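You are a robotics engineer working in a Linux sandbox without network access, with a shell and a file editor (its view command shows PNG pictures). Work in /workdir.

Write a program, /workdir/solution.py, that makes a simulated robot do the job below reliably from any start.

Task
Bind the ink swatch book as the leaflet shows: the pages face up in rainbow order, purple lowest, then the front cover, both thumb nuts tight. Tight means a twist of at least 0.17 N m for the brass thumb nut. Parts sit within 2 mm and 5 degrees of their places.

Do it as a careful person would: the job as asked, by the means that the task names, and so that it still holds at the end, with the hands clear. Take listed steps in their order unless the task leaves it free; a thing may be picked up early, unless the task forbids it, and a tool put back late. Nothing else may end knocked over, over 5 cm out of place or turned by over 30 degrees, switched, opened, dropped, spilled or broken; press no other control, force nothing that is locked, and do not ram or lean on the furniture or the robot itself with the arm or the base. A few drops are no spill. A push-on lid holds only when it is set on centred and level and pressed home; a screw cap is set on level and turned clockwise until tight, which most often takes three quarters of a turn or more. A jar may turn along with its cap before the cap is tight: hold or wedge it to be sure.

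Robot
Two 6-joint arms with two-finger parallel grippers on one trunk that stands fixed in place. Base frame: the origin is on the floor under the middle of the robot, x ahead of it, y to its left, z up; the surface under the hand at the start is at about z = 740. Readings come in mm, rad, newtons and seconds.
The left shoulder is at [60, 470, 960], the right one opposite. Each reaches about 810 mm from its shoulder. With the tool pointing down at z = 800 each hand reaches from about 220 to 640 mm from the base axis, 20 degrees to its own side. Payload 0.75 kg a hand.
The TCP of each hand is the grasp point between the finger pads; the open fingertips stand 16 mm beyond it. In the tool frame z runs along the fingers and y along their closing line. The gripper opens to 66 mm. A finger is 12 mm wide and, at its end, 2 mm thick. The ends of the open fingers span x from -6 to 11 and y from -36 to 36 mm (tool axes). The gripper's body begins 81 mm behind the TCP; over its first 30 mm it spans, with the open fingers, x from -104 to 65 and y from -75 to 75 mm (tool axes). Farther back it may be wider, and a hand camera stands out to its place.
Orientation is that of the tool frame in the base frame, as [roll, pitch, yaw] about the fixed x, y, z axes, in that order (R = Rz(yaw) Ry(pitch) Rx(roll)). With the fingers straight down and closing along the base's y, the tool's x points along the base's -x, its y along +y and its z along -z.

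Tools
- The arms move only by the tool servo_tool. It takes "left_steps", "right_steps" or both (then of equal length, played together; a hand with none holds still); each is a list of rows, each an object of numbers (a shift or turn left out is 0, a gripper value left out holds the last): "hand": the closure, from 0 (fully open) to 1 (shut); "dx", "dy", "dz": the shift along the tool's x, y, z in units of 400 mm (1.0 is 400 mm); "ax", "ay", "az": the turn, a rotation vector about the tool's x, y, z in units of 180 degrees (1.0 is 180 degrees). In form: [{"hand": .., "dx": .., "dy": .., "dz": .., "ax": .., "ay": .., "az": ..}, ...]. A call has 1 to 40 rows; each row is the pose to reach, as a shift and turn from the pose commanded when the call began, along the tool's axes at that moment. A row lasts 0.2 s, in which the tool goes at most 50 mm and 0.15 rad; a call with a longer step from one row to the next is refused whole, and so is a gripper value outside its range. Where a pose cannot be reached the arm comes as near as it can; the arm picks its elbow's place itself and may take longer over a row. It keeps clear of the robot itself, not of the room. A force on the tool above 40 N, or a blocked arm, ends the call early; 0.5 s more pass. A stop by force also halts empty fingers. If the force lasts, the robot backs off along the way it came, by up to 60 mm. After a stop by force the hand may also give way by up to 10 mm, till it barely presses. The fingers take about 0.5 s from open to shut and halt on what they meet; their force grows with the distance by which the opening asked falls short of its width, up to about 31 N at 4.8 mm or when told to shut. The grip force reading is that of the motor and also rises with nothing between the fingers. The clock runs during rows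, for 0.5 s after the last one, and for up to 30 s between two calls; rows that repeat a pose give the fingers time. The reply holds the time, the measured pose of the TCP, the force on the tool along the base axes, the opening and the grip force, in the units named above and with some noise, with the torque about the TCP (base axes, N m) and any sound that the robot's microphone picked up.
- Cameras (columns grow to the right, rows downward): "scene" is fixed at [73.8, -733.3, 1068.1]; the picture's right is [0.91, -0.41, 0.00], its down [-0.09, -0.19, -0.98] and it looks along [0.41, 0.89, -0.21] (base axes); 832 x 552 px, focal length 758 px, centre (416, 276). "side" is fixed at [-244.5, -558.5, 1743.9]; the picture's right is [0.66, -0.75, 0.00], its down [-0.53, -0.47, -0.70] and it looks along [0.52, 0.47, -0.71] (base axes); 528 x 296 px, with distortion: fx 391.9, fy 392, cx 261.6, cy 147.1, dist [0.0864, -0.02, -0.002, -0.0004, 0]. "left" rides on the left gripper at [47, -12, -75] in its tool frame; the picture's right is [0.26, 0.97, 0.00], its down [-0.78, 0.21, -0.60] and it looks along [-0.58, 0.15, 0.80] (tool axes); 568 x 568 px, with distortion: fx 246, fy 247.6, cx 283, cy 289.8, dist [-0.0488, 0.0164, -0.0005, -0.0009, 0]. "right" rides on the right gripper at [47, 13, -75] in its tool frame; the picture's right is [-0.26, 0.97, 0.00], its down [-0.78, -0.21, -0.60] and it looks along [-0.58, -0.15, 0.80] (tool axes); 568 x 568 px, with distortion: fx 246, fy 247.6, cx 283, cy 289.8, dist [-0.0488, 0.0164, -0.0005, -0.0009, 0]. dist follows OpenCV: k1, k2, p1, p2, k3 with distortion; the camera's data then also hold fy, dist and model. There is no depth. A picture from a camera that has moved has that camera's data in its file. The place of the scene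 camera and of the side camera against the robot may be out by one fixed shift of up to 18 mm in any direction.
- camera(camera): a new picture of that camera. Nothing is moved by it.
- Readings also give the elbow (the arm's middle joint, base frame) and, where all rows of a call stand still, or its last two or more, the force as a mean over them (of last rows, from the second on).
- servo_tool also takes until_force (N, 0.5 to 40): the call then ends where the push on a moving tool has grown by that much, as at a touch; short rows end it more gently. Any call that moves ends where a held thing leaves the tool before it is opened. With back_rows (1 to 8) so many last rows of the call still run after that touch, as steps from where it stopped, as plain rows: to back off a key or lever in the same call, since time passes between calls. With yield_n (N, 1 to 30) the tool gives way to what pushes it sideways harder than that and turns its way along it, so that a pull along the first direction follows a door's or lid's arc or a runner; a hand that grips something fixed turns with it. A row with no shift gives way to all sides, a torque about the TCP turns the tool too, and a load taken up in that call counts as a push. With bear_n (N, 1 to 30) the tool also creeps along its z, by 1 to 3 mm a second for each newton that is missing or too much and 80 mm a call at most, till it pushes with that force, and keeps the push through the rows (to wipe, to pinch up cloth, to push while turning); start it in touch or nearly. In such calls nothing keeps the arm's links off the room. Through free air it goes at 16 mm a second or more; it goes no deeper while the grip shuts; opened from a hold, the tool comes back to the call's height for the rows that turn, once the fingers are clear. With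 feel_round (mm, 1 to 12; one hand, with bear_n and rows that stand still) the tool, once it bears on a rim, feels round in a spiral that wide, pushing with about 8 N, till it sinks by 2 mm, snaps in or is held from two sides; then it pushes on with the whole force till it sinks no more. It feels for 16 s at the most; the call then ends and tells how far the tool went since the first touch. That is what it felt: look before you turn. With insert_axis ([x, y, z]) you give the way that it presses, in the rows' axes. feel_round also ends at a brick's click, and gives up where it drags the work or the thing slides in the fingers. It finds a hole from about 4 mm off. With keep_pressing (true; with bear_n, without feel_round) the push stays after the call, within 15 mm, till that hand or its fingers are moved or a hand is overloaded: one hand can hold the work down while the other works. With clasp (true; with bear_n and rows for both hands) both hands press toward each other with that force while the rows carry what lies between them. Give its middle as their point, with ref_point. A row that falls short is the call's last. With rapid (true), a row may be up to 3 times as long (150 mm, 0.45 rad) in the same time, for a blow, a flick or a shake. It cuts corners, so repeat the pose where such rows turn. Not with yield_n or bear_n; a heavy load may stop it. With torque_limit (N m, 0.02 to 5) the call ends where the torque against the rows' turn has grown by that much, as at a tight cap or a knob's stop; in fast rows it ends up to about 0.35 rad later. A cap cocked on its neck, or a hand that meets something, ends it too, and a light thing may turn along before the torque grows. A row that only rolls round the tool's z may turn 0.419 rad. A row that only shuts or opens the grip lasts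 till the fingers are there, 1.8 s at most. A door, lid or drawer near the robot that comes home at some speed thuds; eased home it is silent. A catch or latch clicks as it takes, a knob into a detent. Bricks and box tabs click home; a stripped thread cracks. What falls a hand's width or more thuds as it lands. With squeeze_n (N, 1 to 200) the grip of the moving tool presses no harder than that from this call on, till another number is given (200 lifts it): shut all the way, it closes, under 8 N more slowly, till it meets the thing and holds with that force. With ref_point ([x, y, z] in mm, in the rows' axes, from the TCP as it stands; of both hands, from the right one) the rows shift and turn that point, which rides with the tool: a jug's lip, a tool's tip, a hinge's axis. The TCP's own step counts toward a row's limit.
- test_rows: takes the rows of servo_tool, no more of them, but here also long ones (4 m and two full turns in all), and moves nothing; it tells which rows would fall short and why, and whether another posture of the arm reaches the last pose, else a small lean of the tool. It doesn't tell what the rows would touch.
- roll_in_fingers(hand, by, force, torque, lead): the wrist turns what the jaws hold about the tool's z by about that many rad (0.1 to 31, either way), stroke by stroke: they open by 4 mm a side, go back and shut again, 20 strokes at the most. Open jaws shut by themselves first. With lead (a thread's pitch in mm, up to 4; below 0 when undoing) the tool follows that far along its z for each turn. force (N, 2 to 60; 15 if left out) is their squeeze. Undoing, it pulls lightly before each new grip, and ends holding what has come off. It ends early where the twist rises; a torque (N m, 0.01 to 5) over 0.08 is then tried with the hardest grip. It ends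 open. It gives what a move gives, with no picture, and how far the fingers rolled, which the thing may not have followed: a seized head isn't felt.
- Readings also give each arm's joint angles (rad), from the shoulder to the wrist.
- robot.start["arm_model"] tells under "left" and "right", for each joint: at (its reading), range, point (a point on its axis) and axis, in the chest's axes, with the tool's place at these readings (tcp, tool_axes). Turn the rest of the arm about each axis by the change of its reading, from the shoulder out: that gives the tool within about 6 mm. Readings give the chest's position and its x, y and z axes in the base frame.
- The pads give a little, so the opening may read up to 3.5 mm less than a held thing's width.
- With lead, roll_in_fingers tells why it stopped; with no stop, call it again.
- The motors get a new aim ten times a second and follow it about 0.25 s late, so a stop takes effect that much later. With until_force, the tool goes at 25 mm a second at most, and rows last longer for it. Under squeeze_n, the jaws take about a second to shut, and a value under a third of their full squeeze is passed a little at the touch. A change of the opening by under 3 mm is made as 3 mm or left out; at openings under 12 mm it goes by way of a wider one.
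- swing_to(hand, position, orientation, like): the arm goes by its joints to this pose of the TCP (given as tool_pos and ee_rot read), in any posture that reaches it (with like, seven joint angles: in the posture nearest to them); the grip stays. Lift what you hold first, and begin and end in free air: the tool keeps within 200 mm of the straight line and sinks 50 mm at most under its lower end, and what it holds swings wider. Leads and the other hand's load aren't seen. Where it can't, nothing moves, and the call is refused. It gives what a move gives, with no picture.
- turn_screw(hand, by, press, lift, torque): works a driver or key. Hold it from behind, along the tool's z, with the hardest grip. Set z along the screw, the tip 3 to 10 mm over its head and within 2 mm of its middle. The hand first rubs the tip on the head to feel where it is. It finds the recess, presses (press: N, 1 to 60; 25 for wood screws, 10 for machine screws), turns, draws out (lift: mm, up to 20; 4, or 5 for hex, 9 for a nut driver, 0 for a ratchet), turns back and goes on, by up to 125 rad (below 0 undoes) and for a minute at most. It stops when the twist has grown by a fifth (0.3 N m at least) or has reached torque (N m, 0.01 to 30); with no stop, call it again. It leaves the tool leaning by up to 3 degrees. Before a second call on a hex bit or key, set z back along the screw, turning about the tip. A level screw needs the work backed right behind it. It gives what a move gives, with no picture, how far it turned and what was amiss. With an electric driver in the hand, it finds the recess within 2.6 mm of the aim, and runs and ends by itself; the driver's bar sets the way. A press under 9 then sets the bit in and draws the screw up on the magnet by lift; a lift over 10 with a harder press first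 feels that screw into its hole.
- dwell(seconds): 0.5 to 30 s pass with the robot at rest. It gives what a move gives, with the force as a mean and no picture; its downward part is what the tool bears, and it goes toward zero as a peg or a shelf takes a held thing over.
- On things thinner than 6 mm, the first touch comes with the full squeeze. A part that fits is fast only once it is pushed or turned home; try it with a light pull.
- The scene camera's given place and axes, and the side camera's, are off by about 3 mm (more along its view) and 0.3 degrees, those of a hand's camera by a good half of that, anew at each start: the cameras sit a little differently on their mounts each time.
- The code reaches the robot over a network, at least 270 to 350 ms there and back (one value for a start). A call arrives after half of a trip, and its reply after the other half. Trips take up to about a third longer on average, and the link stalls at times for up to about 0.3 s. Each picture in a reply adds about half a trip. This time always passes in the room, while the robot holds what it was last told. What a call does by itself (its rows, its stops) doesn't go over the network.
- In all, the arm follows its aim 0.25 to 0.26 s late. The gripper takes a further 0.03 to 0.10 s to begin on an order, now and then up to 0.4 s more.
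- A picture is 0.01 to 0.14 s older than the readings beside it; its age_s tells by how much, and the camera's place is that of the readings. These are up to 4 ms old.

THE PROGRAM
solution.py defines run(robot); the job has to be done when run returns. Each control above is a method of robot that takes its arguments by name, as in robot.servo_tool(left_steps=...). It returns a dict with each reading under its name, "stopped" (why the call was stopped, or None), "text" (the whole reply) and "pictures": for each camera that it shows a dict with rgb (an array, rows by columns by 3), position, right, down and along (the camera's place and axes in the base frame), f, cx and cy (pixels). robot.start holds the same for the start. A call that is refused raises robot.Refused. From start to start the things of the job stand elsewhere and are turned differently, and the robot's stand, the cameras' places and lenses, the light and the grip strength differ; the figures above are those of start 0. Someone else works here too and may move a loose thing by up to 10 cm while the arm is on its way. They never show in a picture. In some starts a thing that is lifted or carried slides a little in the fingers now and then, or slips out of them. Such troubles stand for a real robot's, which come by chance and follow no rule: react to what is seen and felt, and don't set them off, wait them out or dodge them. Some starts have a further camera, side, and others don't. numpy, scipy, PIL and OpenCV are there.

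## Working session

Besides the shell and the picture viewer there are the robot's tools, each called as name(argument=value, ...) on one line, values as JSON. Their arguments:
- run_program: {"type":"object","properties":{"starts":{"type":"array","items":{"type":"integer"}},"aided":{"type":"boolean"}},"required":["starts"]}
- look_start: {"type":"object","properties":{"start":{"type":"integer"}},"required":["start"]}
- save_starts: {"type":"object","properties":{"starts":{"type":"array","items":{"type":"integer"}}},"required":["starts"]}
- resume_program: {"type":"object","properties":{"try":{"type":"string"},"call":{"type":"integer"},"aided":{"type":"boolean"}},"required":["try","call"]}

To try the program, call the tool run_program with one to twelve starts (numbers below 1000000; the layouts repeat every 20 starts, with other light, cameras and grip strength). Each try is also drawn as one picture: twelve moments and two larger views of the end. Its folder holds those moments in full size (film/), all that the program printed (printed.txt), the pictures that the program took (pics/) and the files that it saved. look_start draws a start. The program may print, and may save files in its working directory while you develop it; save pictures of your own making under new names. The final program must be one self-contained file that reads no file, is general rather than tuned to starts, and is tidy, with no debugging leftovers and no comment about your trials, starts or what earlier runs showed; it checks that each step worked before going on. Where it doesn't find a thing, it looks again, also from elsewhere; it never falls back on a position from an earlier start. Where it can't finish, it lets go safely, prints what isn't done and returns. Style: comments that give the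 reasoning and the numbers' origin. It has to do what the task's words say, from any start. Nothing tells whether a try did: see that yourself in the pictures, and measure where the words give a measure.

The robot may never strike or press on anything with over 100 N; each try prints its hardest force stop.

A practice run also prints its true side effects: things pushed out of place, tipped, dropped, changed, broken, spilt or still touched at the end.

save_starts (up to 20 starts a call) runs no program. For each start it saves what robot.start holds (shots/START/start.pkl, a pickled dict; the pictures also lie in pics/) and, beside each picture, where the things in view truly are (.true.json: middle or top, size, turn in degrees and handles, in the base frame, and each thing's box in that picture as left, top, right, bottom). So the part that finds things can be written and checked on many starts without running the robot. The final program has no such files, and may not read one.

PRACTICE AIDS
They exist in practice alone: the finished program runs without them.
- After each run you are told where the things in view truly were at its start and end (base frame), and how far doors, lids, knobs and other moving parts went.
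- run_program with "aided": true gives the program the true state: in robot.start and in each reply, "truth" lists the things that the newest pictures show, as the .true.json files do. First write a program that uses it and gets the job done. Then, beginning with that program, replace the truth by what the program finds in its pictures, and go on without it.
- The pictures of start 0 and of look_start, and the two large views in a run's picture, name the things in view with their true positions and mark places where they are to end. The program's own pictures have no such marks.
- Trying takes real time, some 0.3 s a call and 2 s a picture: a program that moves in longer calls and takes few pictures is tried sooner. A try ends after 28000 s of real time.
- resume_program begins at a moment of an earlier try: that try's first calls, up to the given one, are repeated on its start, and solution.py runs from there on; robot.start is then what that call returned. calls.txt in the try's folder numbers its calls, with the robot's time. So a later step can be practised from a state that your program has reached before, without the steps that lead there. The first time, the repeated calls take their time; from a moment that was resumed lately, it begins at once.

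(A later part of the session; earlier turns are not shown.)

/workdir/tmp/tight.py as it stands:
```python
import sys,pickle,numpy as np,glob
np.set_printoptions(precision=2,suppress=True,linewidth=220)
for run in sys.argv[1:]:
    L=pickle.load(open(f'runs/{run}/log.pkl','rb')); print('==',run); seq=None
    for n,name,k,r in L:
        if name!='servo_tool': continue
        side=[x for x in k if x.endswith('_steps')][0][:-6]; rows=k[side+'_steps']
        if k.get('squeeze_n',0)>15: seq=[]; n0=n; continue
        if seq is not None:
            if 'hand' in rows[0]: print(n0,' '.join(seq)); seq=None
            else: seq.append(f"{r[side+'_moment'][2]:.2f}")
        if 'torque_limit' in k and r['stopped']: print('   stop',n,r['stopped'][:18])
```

```bash
cd /workdir; cut -c1-200 runs/031_start118/dbg.txt | grep "TRUTH\|RECOVER\|  nuts \|FASTEN\|held\|nut_on" | head -70; python3 tmp/tight.py 031_start118
```

```text
[   0.0] FASTEN [ 14. -40.   0.] [537.12  91.1  801.61]
[1323.0]   nut_on False
[1327.4]   nuts ['[445.72 147.69 751.94] yaw 180.0 tilt [-179.46   -0.  ]']
[1354.4]   held [446.41 147.59 792.33] yaw 179.5 tilt [-179.64    1.69] slip [-0.26  0.38  1.93  0.48 -0.13  0.  ]
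[1369.6] FASTEN [ 14. -40.   0.] [536.76  91.27 801.7 ]
[1378.2]   nut_on False
[1382.4]   nuts ['[447.65  77.05 764.51] yaw -0.4 tilt [-1.38 88.68]']
[1406.6]   held [445.88  81.1  803.18] yaw 98.4 tilt [-76.47  62.16] slip [ 0.48  0.33 -0.21 -1.74  0.73  0.01]
[1420.5] FASTEN [ 14. -40.   0.] [536.71  91.36 801.77]
[1429.2]   nut_on False
[1433.2]   nuts ['[437.84  73.08 766.37] yaw 178.9 tilt [ -3.62 -12.59]']
[1459.8]   held [436.06  75.23 805.99] yaw 133.5 tilt [0.54 0.06] slip [-0.73 -0.1  -0.46 -0.27  0.38  0.  ]
[1467.5]   held [536.68  90.14 827.11] yaw 141.7 tilt [ 0.26 -0.11] slip [ 0.13  0.05  0.2  -0.21 -0.11 -0.  ]
[1478.7]   held [537.3   91.34 809.61] yaw 141.4 tilt [-0.02  0.33] slip [-0.03  0.01 -0.08  0.22 -0.01  0.  ]
[1480.7] FASTEN [ 14. -40.   0.] [537.05  91.19 801.85]
[1488.5]   nut_on (array([0.07, 0.13, 7.13]), 'in tool', array([ 4.21, -0.02, 33.09]))
[1498.7]   nut_on (array([-0.69, -0.42,  7.2 ]), 'in tool', array([-0.07, -0.55, -5.54]))
[1519.5]   nut_on (array([-0.83, -0.48,  6.84]), 'in tool', array([-0.3 , -1.31, -5.42]))
[1541.6]   nut_on (array([-0.5 , -0.57,  6.48]), 'in tool', array([-0.24, -0.75, -5.51]))
[1562.9]   nut_on (array([-0.49, -0.34,  6.31]), 'in tool', array([-0.22, -1.1 , -5.12]))
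[1584.3]   nut_on (array([-0.57, -0.07,  6.26]), 'in tool', array([-0.05, -0.62, -4.38]))
[1606.5]   nut_on (array([-0.3 , -0.47,  5.77]), 'in tool', array([-0.23, -0.44, -4.24]))
[1625.9]   nut_on (array([-0.59, -0.18,  5.51]), 'in tool', array([-0.31, -0.65, -4.28]))
[1645.0]   nut_on (array([-0.87, -0.49,  5.37]), 'in tool', array([-0.47, -0.71, -4.34]))
[1663.7]   nut_on (array([-0.53, -0.22,  5.09]), 'in tool', array([-0.1 , -1.06, -4.28]))
[1682.6]   nut_on (array([-0.48, -0.04,  4.83]), 'in tool', array([ 0.01, -0.13, -2.73]))
[1701.3]   nut_on (array([-0.83, -0.06,  4.68]), 'in tool', array([ 0.17, -0.7 , -3.63]))
[1720.6]   nut_on (array([-0.8 , -0.3 ,  4.16]), 'in tool', array([ 0.12, -0.63, -3.19]))
[1743.2]   nut_on (array([-0.81, -0.01,  4.18]), 'in tool', array([ 0.04, -0.42, -2.4 ]))
[1768.5]   nut_on (array([-0.89,  0.08,  3.87]), 'in tool', array([ 0.67, -0.22, -2.7 ]))
[1789.4]   nut_on (array([-0.8 , -0.07,  3.79]), 'in tool', array([ 0.59, -0.15, -2.59]))
[1810.2]   nut_on (array([-0.62, -0.31,  3.37]), 'in tool', array([-0.05, -0.74, -2.16]))
[1830.9]   nut_on (array([-0.69, -0.05,  3.04]), 'in tool', array([-0.26, -0.36, -2.28]))
[1852.7]   nut_on (array([-0.79, -0.12,  2.83]), 'in tool', array([ 0.5 , -0.23, -1.59]))
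[1874.3]   nut_on (array([-0.6 , -0.05,  2.65]), 'in tool', array([ 0.25, -0.14, -1.09]))
[1894.5]   nut_on (array([-0.72,  0.12,  2.44]), 'in tool', array([ 0.71, -0.75, -0.94]))
[1916.3]   nut_on (array([-0.56, -0.06,  2.14]), 'in tool', array([ 0.78, -0.79, -0.86]))
[1936.5]   nut_on (array([-0.92, -0.11,  2.  ]), 'in tool', array([ 0.25, -0.41, -1.43]))
[1958.6]   nut_on (array([-0.48, -0.38,  1.59]), 'in tool', array([ 1.03,  0.02, -0.05]))
[1987.1]   nut_on (array([-0.72, -0.32,  1.43]), 'in tool', array([ 0.58, -0.83,  0.41]))
[2011.9]   nut_on (array([-0.64, -0.09,  1.07]), 'in tool', array([ 0.19, -1.38, -0.49]))
[2063.1]   nut_on (array([0.04, 1.07, 0.52]), 'in tool', array([ 1.35,  2.68, 27.88]))
[2063.1] TRUTH {'name': 'brass thumb nut', 'centre': [534.0, 176.0, 800.0], 'yaw': -85.0, 'tilt': 0, 'foot_top_z': [793.0, 807.0]}
[2063.1] TRUTH {'name': 'brass thumb nut', 'centre': [534.0, 96.0, 794.0], 'yaw': 171.0, 'tilt': 0, 'foot_top_z': [787.0, 801.0]}
== 031_start118
632 -0.01 0.08 0.08 0.07 0.06
655 0.01 0.05 0.06 0.07 0.05
679 0.02 0.01 0.02 0.01 0.02 0.03
   stop 844 stopped in row 28 
850 0.05 0.06 0.05 0.06 0.08 0.07 0.14 0.10 0.16 0.18 0.15 0.14 0.18 0.20 0.17 0.13 -0.01 0.06 0.00 -0.06 -0.15 0.07 0.17 0.24 0.15 0.30 0.30 0.32 0.30 0.36 0.43
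```

```bash
cd /workdir && cut -c1-220 runs/031_start118/dbg.txt | tail -56 | head -52; python3 tmp/tight.py 014_start20 014_start26 014_start28 014_start29 014_start31 014_start32 014_start36 014_start39 014_start47
```

```text
[1958.6]   nut_on (array([-0.48, -0.38,  1.59]), 'in tool', array([ 1.03,  0.02, -0.05]))
[1961.8]   shut went [-2.26  0.44 -4.08  0.26  0.45 -0.  ] #835 F [-0.1, 0.1, 2.0] M [0.07, 0.1, 0.0] w 22.7 g 9.1
[1971.3]   stroke None [537.37  92.2  806.24] q-aim [ -0.18   9.5  -26.02   2.45  14.11  11.37] #836 F [2.1, -1.7, 5.8] M [0.11, 0.12, 0.02] w 22.7 g 10.1
[1972.5]   open went [ 0.5   0.2  -0.1  -0.02 -0.06 -0.39] #837 F [1.9, -0.9, 1.5] M [0.0, 0.06, 0.02] w 43.5 g 0.0
[1985.7]   approach left [537.74  91.38 811.19] x 3 miss [-0.29  0.02  0.55  0.05  0.04 -0.02] lag [ -1.14  -6.01  35.1   -4.74 -21.24   5.5 ] #840 F [1.4, -0.8, 1.4] M [0.1, 0.06, -0.01] w 43.7 g 0.0
[1987.1]    #842 picture left
[1987.1]   nut_on (array([-0.72, -0.32,  1.43]), 'in tool', array([ 0.58, -0.83,  0.41]))
[1990.2]   shut went [-0.98 -0.38 -4.64 -0.05  0.23  0.1 ] #843 F [2.8, -2.9, 9.6] M [0.02, 0.15, 0.05] w 22.7 g 10.0
[1999.9]    #844 servo_tool ['stopped in row 28 (left hand): the torque grew by the amount asked; the commanded pose is now the measured one']
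[1999.9]   stroke stopped in row 28 (l [536.87  92.3  806.18] q-aim [0. 0. 0. 0. 0. 0.] #844 F [-0.2, -0.3, 2.1] M [0.03, 0.02, -0.03] w 22.7 g 9.9
[2001.1]   open went [-0.3  -0.09  0.38  0.06  0.15 -0.01] #845 F [-2.1, 1.3, 0.5] M [-0.06, -0.08, 0.01] w 43.8 g 0.1
[2010.5]   approach left [537.79  91.35 811.19] x 2 miss [-0.22  0.75  0.56  0.17  0.02 -0.14] lag [-2.38 15.93  9.06  3.43 -3.47 -2.97] #847 F [0.9, -1.3, 0.8] M [0.08, 0.04, -0.01] w 43.8 g 0.0
[2011.9]    #849 picture left
[2011.9]   nut_on (array([-0.64, -0.09,  1.07]), 'in tool', array([ 0.19, -1.38, -0.49]))
[2013.9]   shut went [-0.6  -0.57 -0.73 -0.09  0.21 -0.01] #850 F [-4.2, 2.1, 0.5] M [-0.01, -0.08, -0.02] w 23.7 g 32.5
[2015.3]   stroke None [536.71  91.99 808.84] q-aim [  3.08 -11.58  -9.81  -3.28   6.97   9.91] #851 F [-2.4, 1.7, 2.9] M [0.05, -0.1, 0.05] w 23.7 g 33.3
[2016.8]   stroke None [536.82  91.94 808.81] q-aim [  4.67 -10.41 -11.72  -8.34   8.67  15.81] #852 F [-1.3, -0.2, 5.9] M [-0.08, -0.01, 0.06] w 23.7 g 33.0
[2018.2]   stroke None [536.93  91.9  808.76] q-aim [  4.37 -10.68 -11.11  -7.57   7.9   14.36] #853 F [-1.8, 1.9, 3.6] M [0.08, -0.1, 0.05] w 23.7 g 32.8
[2019.6]   stroke None [537.64  91.75 808.74] q-aim [  3.92  -9.22 -13.77  -7.95   7.31  13.76] #854 F [1.9, -1.6, 11.7] M [0.12, 0.09, 0.06] w 23.7 g 33.3
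[2021.1]   stroke None [537.65  91.71 808.77] q-aim [  3.34  -7.48 -17.66  -5.93  11.04  13.5 ] #855 F [-3.0, 2.0, 4.2] M [0.06, -0.14, 0.08] w 23.7 g 33.0
[2022.5]   stroke None [537.66  91.65 808.75] q-aim [  4.21  -8.08 -16.26  -8.64   9.93  18.19] #856 F [0.1, 0.2, 5.5] M [-0.05, -0.05, 0.07] w 23.7 g 33.2
[2023.9]   stroke None [537.86  91.69 808.63] q-aim [  3.51 -11.14  -9.62  -7.53   3.35  18.34] #857 F [2.7, -1.2, 11.5] M [0.13, 0.08, 0.14] w 23.7 g 33.0
[2025.4]   stroke None [537.87  91.63 808.69] q-aim [  3.69 -11.23  -9.69  -8.08   3.58  19.66] #858 F [-3.3, 2.1, 3.4] M [-0.14, -0.07, 0.1] w 23.7 g 32.8
[2026.8]   stroke None [537.78  91.57 808.74] q-aim [  3.98  -9.46 -13.57  -8.64   7.62  19.07] #859 F [-3.4, 2.0, 2.2] M [0.01, -0.22, 0.16] w 23.7 g 32.5
[2028.3]   stroke None [537.89  91.53 808.6 ] q-aim [  2.41 -10.72 -10.61  -4.05   4.32  16.24] #860 F [-3.2, 2.1, 1.8] M [-0.03, -0.15, 0.18] w 23.7 g 33.1
[2029.7]   stroke None [537.79  91.66 808.47] q-aim [  2.6  -11.68  -8.27  -5.21   3.03  22.73] #861 F [-2.9, 2.6, 2.1] M [-0.05, -0.13, 0.15] w 23.7 g 32.7
[2031.1]   stroke None [537.8   91.7  808.42] q-aim [  2.4  -10.25 -11.1   -5.04   5.8   20.5 ] #862 F [-4.1, 2.7, 0.2] M [-0.08, -0.17, 0.14] w 23.7 g 32.6
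[2032.6]   stroke None [538.11  91.55 808.09] q-aim [  0.77 -11.61  -7.03  -0.51   0.04  15.48] #863 F [2.3, -2.1, 10.5] M [0.09, 0.13, 0.18] w 23.7 g 32.5
[2034.0]   stroke None [537.91  91.48 808.16] q-aim [  1.82 -11.51  -7.53  -3.25   1.25  20.26] #864 F [1.7, -1.8, 4.4] M [0.04, -0.05, 0.2] w 23.8 g 33.1
[2035.5]   stroke None [537.42  91.63 808.09] q-aim [  1.77  -8.4  -13.89  -2.45   9.47  14.2 ] #865 F [-5.3, 3.8, 1.1] M [-0.04, -0.14, 0.17] w 23.8 g 33.5
[2036.9]   stroke None [537.82  91.56 807.68] q-aim [  1.29 -10.26  -8.47  -2.22   2.15  15.37] #866 F [2.2, -1.7, 7.3] M [0.12, 0.03, 0.13] w 23.8 g 33.0
[2038.3]   stroke None [537.53  91.79 807.53] q-aim [ 1.69 -9.99 -8.73 -3.89  4.12  9.3 ] #867 F [2.4, -1.3, 9.5] M [0.06, 0.12, -0.01] w 23.7 g 33.1
[2039.8]   stroke None [537.73  91.54 807.39] q-aim [ 0.8  -9.81 -8.4  -0.9   1.95  8.37] #868 F [2.3, -1.3, 8.0] M [0.08, 0.01, 0.06] w 23.7 g 32.3
[2041.2]   stroke None [537.83  91.37 807.27] q-aim [  0.51 -11.95  -3.44   0.16  -3.75   1.42] #869 F [2.5, -1.4, 7.6] M [0.12, 0.06, 0.0] w 23.4 g 32.9
[2042.7]   stroke None [537.64  91.6  807.13] q-aim [  0.96 -11.11  -4.83  -1.97  -1.27   0.52] #870 F [1.7, -1.6, 6.8] M [0.14, 0.05, -0.06] w 23.0 g 32.5
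[2044.1]   stroke None [537.54  91.44 806.98] q-aim [ 1.14 -9.8  -6.99 -1.89  0.23 -0.35] #871 F [3.0, -1.4, 6.5] M [0.08, 0.03, -0.15] w 22.6 g 32.9
[2045.5]   stroke None [537.55  91.57 806.95] q-aim [  1.36 -10.88  -4.71  -3.39  -1.69   7.04] #872 F [1.9, -1.4, 6.8] M [0.11, 0.06, 0.07] w 22.2 g 33.3
[2046.9]   stroke None [537.55  91.73 806.89] q-aim [ -0.2  -11.91  -2.24   0.78  -3.69  11.85] #873 F [-1.1, 0.5, 5.6] M [0.03, -0.08, 0.17] w 22.1 g 33.1
[2048.4]   stroke None [537.56  91.87 806.85] q-aim [ -0.01 -11.37  -3.25  -0.65  -2.69  16.35] #874 F [1.0, -0.7, 7.2] M [0.16, -0.05, 0.24] w 22.1 g 32.9
[2049.8]   stroke None [537.46  91.91 806.9 ] q-aim [ -0.13 -11.9   -2.31  -0.28  -3.22  17.84] #875 F [-3.7, 1.5, 3.2] M [-0.11, -0.17, 0.15] w 22.2 g 33.0
[2051.3]   stroke None [537.26  92.13 806.88] q-aim [  1.83 -13.24   0.06  -7.01  -4.39  29.51] #876 F [1.5, -0.8, 7.3] M [0.08, -0.01, 0.3] w 22.2 g 33.0
[2052.8]   stroke None [537.27  92.29 807.01] q-aim [  0.42 -13.69   0.74  -3.21  -4.62  23.64] #877 F [-0.7, 1.1, 2.7] M [0.1, -0.13, 0.3] w 22.2 g 33.3
[2054.2]   stroke None [537.17  92.34 807.04] q-aim [  0.28 -12.73  -1.3   -2.78  -2.54  28.23] #878 F [-0.4, 1.2, 1.3] M [0.11, -0.08, 0.32] w 22.2 g 33.2
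[2055.6]   stroke None [536.98  92.69 807.08] q-aim [  0.38 -12.67  -1.74  -4.04  -0.64  26.57] #879 F [-0.9, 1.2, 0.4] M [-0.04, -0.25, 0.3] w 22.2 g 32.7
[2057.1]   stroke None [537.08  92.84 807.1 ] q-aim [  0.31 -10.64  -5.99  -4.83   2.84  34.72] #880 F [-1.3, -0.3, 2.9] M [0.11, 0.02, 0.36] w 22.2 g 33.1
[2058.5]   stroke None [537.08  92.9  806.94] q-aim [  0.08 -12.64  -1.22  -3.93  -1.97  36.25] #881 F [-3.0, 1.6, 1.9] M [0.11, 0.0, 0.43] w 22.2 g 33.0
[2059.7]   open went [-0.1  -0.   -0.2   0.08 -0.28 -1.55] #882 F [0.3, -0.7, 2.0] M [0.02, 0.05, 0.0] w 44.3 g 0.0
[2063.1]    #885 picture left
[2063.1]   nut_on (array([0.04, 1.07, 0.52]), 'in tool', array([ 1.35,  2.68, 27.88]))
[2063.1]    #886 picture scene
[2063.1] TRUTH {'name': 'brass thumb nut', 'centre': [534.0, 176.0, 800.0], 'yaw': -85.0, 'tilt': 0, 'foot_top_z': [793.0, 807.0]}
[2063.1] TRUTH {'name': 'brass thumb nut', 'centre': [534.0, 96.0, 794.0], 'yaw': 171.0, 'tilt': 0, 'foot_top_z': [787.0, 801.0]}
== 014_start20
222 0.02 -0.06 0.00 -0.01 -0.03 0.04 -0.03 0.02
   stop 390 stopped in row 27 
396 0.20 0.22 0.23 0.26 0.25 0.29 0.25 0.20 0.19 0.16 0.16 0.04 -0.01 -0.03 0.05 0.16 0.35 0.35
456 0.00 -0.02 0.00 -0.02 -0.04 0.01 -0.02
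   stop 484 stopped in row 14 
   stop 608 stopped in row 12 
   stop 633 stopped in row 11 
   stop 652 stopped in row 33 
658 0.17 0.20 0.24 0.23 0.29 0.29 0.31 0.31 0.31 0.40
== 014_start26
215 0.02 0.00 0.02 0.02 -0.02 0.02 -0.02
   stop 386 stopped in row 7 (
392 0.07 0.07 0.02 -0.06 0.11 0.15 0.18 0.23 0.25 0.23 0.25 0.30 0.36 0.35
428 0.01 0.03 -0.02 0.00 0.01 -0.03 0.00 -0.02
   stop 598 stopped in row 23 
605 0.10 0.03 0.00 0.00 -0.03 0.09 0.16 0.16 0.19 0.20 0.20 0.25 0.28 0.30 0.33 0.39
== 014_start28
232 0.02 -0.01 -0.02 0.02 0.01 -0.01
   stop 393 stopped in row 17 
399 0.15 0.20 0.18 0.21 0.27 0.31 0.29 0.36 0.35
427 -0.03 0.00 0.00 0.00 0.02 -0.03 -0.04
   stop 584 stopped in row 13 
589 0.13 0.17 0.20 0.28 0.26 0.32 0.25 0.33 0.34
== 014_start29
270 0.01 0.02 0.01 0.01 -0.01 0.02 0.01 0.03
   stop 451 stopped in row 7 (
458 0.01 -0.02 -0.09 0.07 0.18 0.20 0.18 0.18 0.24 0.25 0.27 0.32 0.30 0.38
495 -0.02 -0.04 0.00 0.00 0.02 0.00
   stop 677 stopped in row 7 (
684 0.08 0.01 -0.03 -0.09 0.03 0.15 0.15 0.21 0.23 0.25 0.25 0.27 0.28 0.28 0.38 0.36
== 014_start31
202 -0.05 0.02
223 0.01 0.01 -0.01 0.00 -0.02 -0.02
   stop 392 stopped in row 10 
398 0.17 0.20 0.15 0.12 0.12 0.15 0.03 -0.05 -0.04 0.10 0.19 0.25 0.20 0.30 0.31 0.26 0.38 0.44
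448 0.00 0.00 0.03 -0.02 0.03 0.03 0.00 -0.03
   stop 607 stopped in row 29 
613 0.15 0.20 0.19 0.24 0.26 0.27 0.29 0.36 0.35
== 014_start32
230 -0.01 -0.02 0.03 0.04 0.00 -0.03
   stop 391 stopped in row 13 
397 0.12 0.16 0.21 0.22 0.20 0.23 0.29 0.30 0.30 0.37
426 0.00 0.01 0.00 -0.03 0.03 0.01 -0.01 0.00
   stop 586 stopped in row 13 
593 0.15 0.19 0.21 0.23 0.28 0.28 0.30 0.32 0.31 0.28 0.32 0.24 0.21 0.22 0.17 0.11 0.06 0.05 -0.01 -0.07 0.22 0.37 0.32
== 014_start36
223 -0.01 -0.01 0.02 0.01 -0.01 0.06 0.04
   stop 398 stopped in row 16 
404 0.17 0.22 0.20 0.24 0.29 0.26 0.31 0.32 0.36
432 0.01 -0.03 0.01 0.04 -0.02 0.00 -0.03
   stop 598 stopped in row 32 
605 0.19 0.22 0.21 0.24 0.29 0.31 0.33 0.37
== 014_start39
261 -0.05 0.02 0.01 -0.01 0.01 0.00 -0.03 -0.02 -0.02
   stop 473 stopped in row 12 
484 0.18 0.19 0.17 0.21 0.22 0.21 0.17 0.14 0.10 0.05 -0.05 -0.04 0.08 0.18 0.23 0.27 0.29 0.32 0.31 0.37
528 0.02 0.01 -0.02 0.00 0.02 0.01 -0.01 0.00 -0.01 0.01
   stop 647 stopped in row 7 (
   stop 714 stopped in row 7 (
   stop 784 stopped in row 7 (
   stop 790 stopped in row 7 (
   stop 841 stopped in row 8 (
846 0.03 0.00 0.02 0.03 0.04 0.04 0.02 -0.01 0.02 0.06 -0.01 0.06 0.01 0.03 0.05 0.03 0.06 0.02 0.07 0.10 0.09 0.10 0.07 0.13 0.09
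877 0.07 0.12 0.16 0.08 0.10 0.07 0.04 -0.06 0.09 0.19 0.18 0.22 0.22 0.22 0.24 0.33 0.30 0.36 0.31
== 014_start47
279 -0.03 0.01 0.00 -0.02 -0.01 0.00 -0.01
309 0.01 0.05 0.01 -0.01 0.00 -0.01
   stop 332 stopped in row 32 
   stop 403 stopped in row 34 
   stop 480 stopped in row 29 
486 0.07 0.09 0.10 0.07 0.09 0.07 0.10 0.13 0.11 0.17 0.16 0.17 0.17 0.23 0.30 0.29 0.23 0.23 0.17 0.16 0.13 0.05 0.03 -0.05 -0.12 0.05 0.20 0.27 0.33 0.34
540 0.01 0.02 0.02 0.03 0.04 0.01 -0.02 0.00 0.02 0.02 0.01
   stop 794 stopped in row 25 
801 0.09 0.09 0.06 0.10 0.01 0.04 0.00 -0.04 0.02 0.12 0.10 0.14 0.15 0.17 0.15 0.19 0.23 0.27 0.24 0.31 0.29 0.36 0.37
```

```bash
cd /workdir; ls; cat build.sh; wc -l dev/*.py; ls runs 2>/dev/null | tail -5
```

```text
__pycache__
build.sh
dev
pics
runs
shots
solution.py
start0
tmp
#!/bin/bash
cd /workdir
cat dev/a_vision.py dev/b_arm.py dev/c_job.py > tmp/clean.py
if [ "$1" = final ]; then cp tmp/clean.py solution.py; else cat tmp/clean.py dev/z_debug.py $1 > solution.py; fi
python3 -m py_compile solution.py && wc -l solution.py
   569 dev/a_vision.py
   336 dev/b_arm.py
   625 dev/c_job.py
   184 dev/core.py
    46 dev/det.py
    22 dev/e1.py
    16 dev/e2.py
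    21 dev/e3.py
    36 dev/e4.py
    40 dev/e5.py
    29 dev/geo.py
    22 dev/kin.py
    39 dev/lib0.py
    28 dev/truthfit.py
    95 dev/vis.py
     5 dev/x1.py
    30 dev/x2.py
    27 dev/x3.py
    26 dev/x4.py
    49 dev/x5.py
    13 dev/x6.py
    13 dev/x7.py
    28 dev/x8.py
    19 dev/xp.py
    95 dev/z_debug.py
  2413 total
030_start106
030_start107
030_start111
030_start118
031_start118
```

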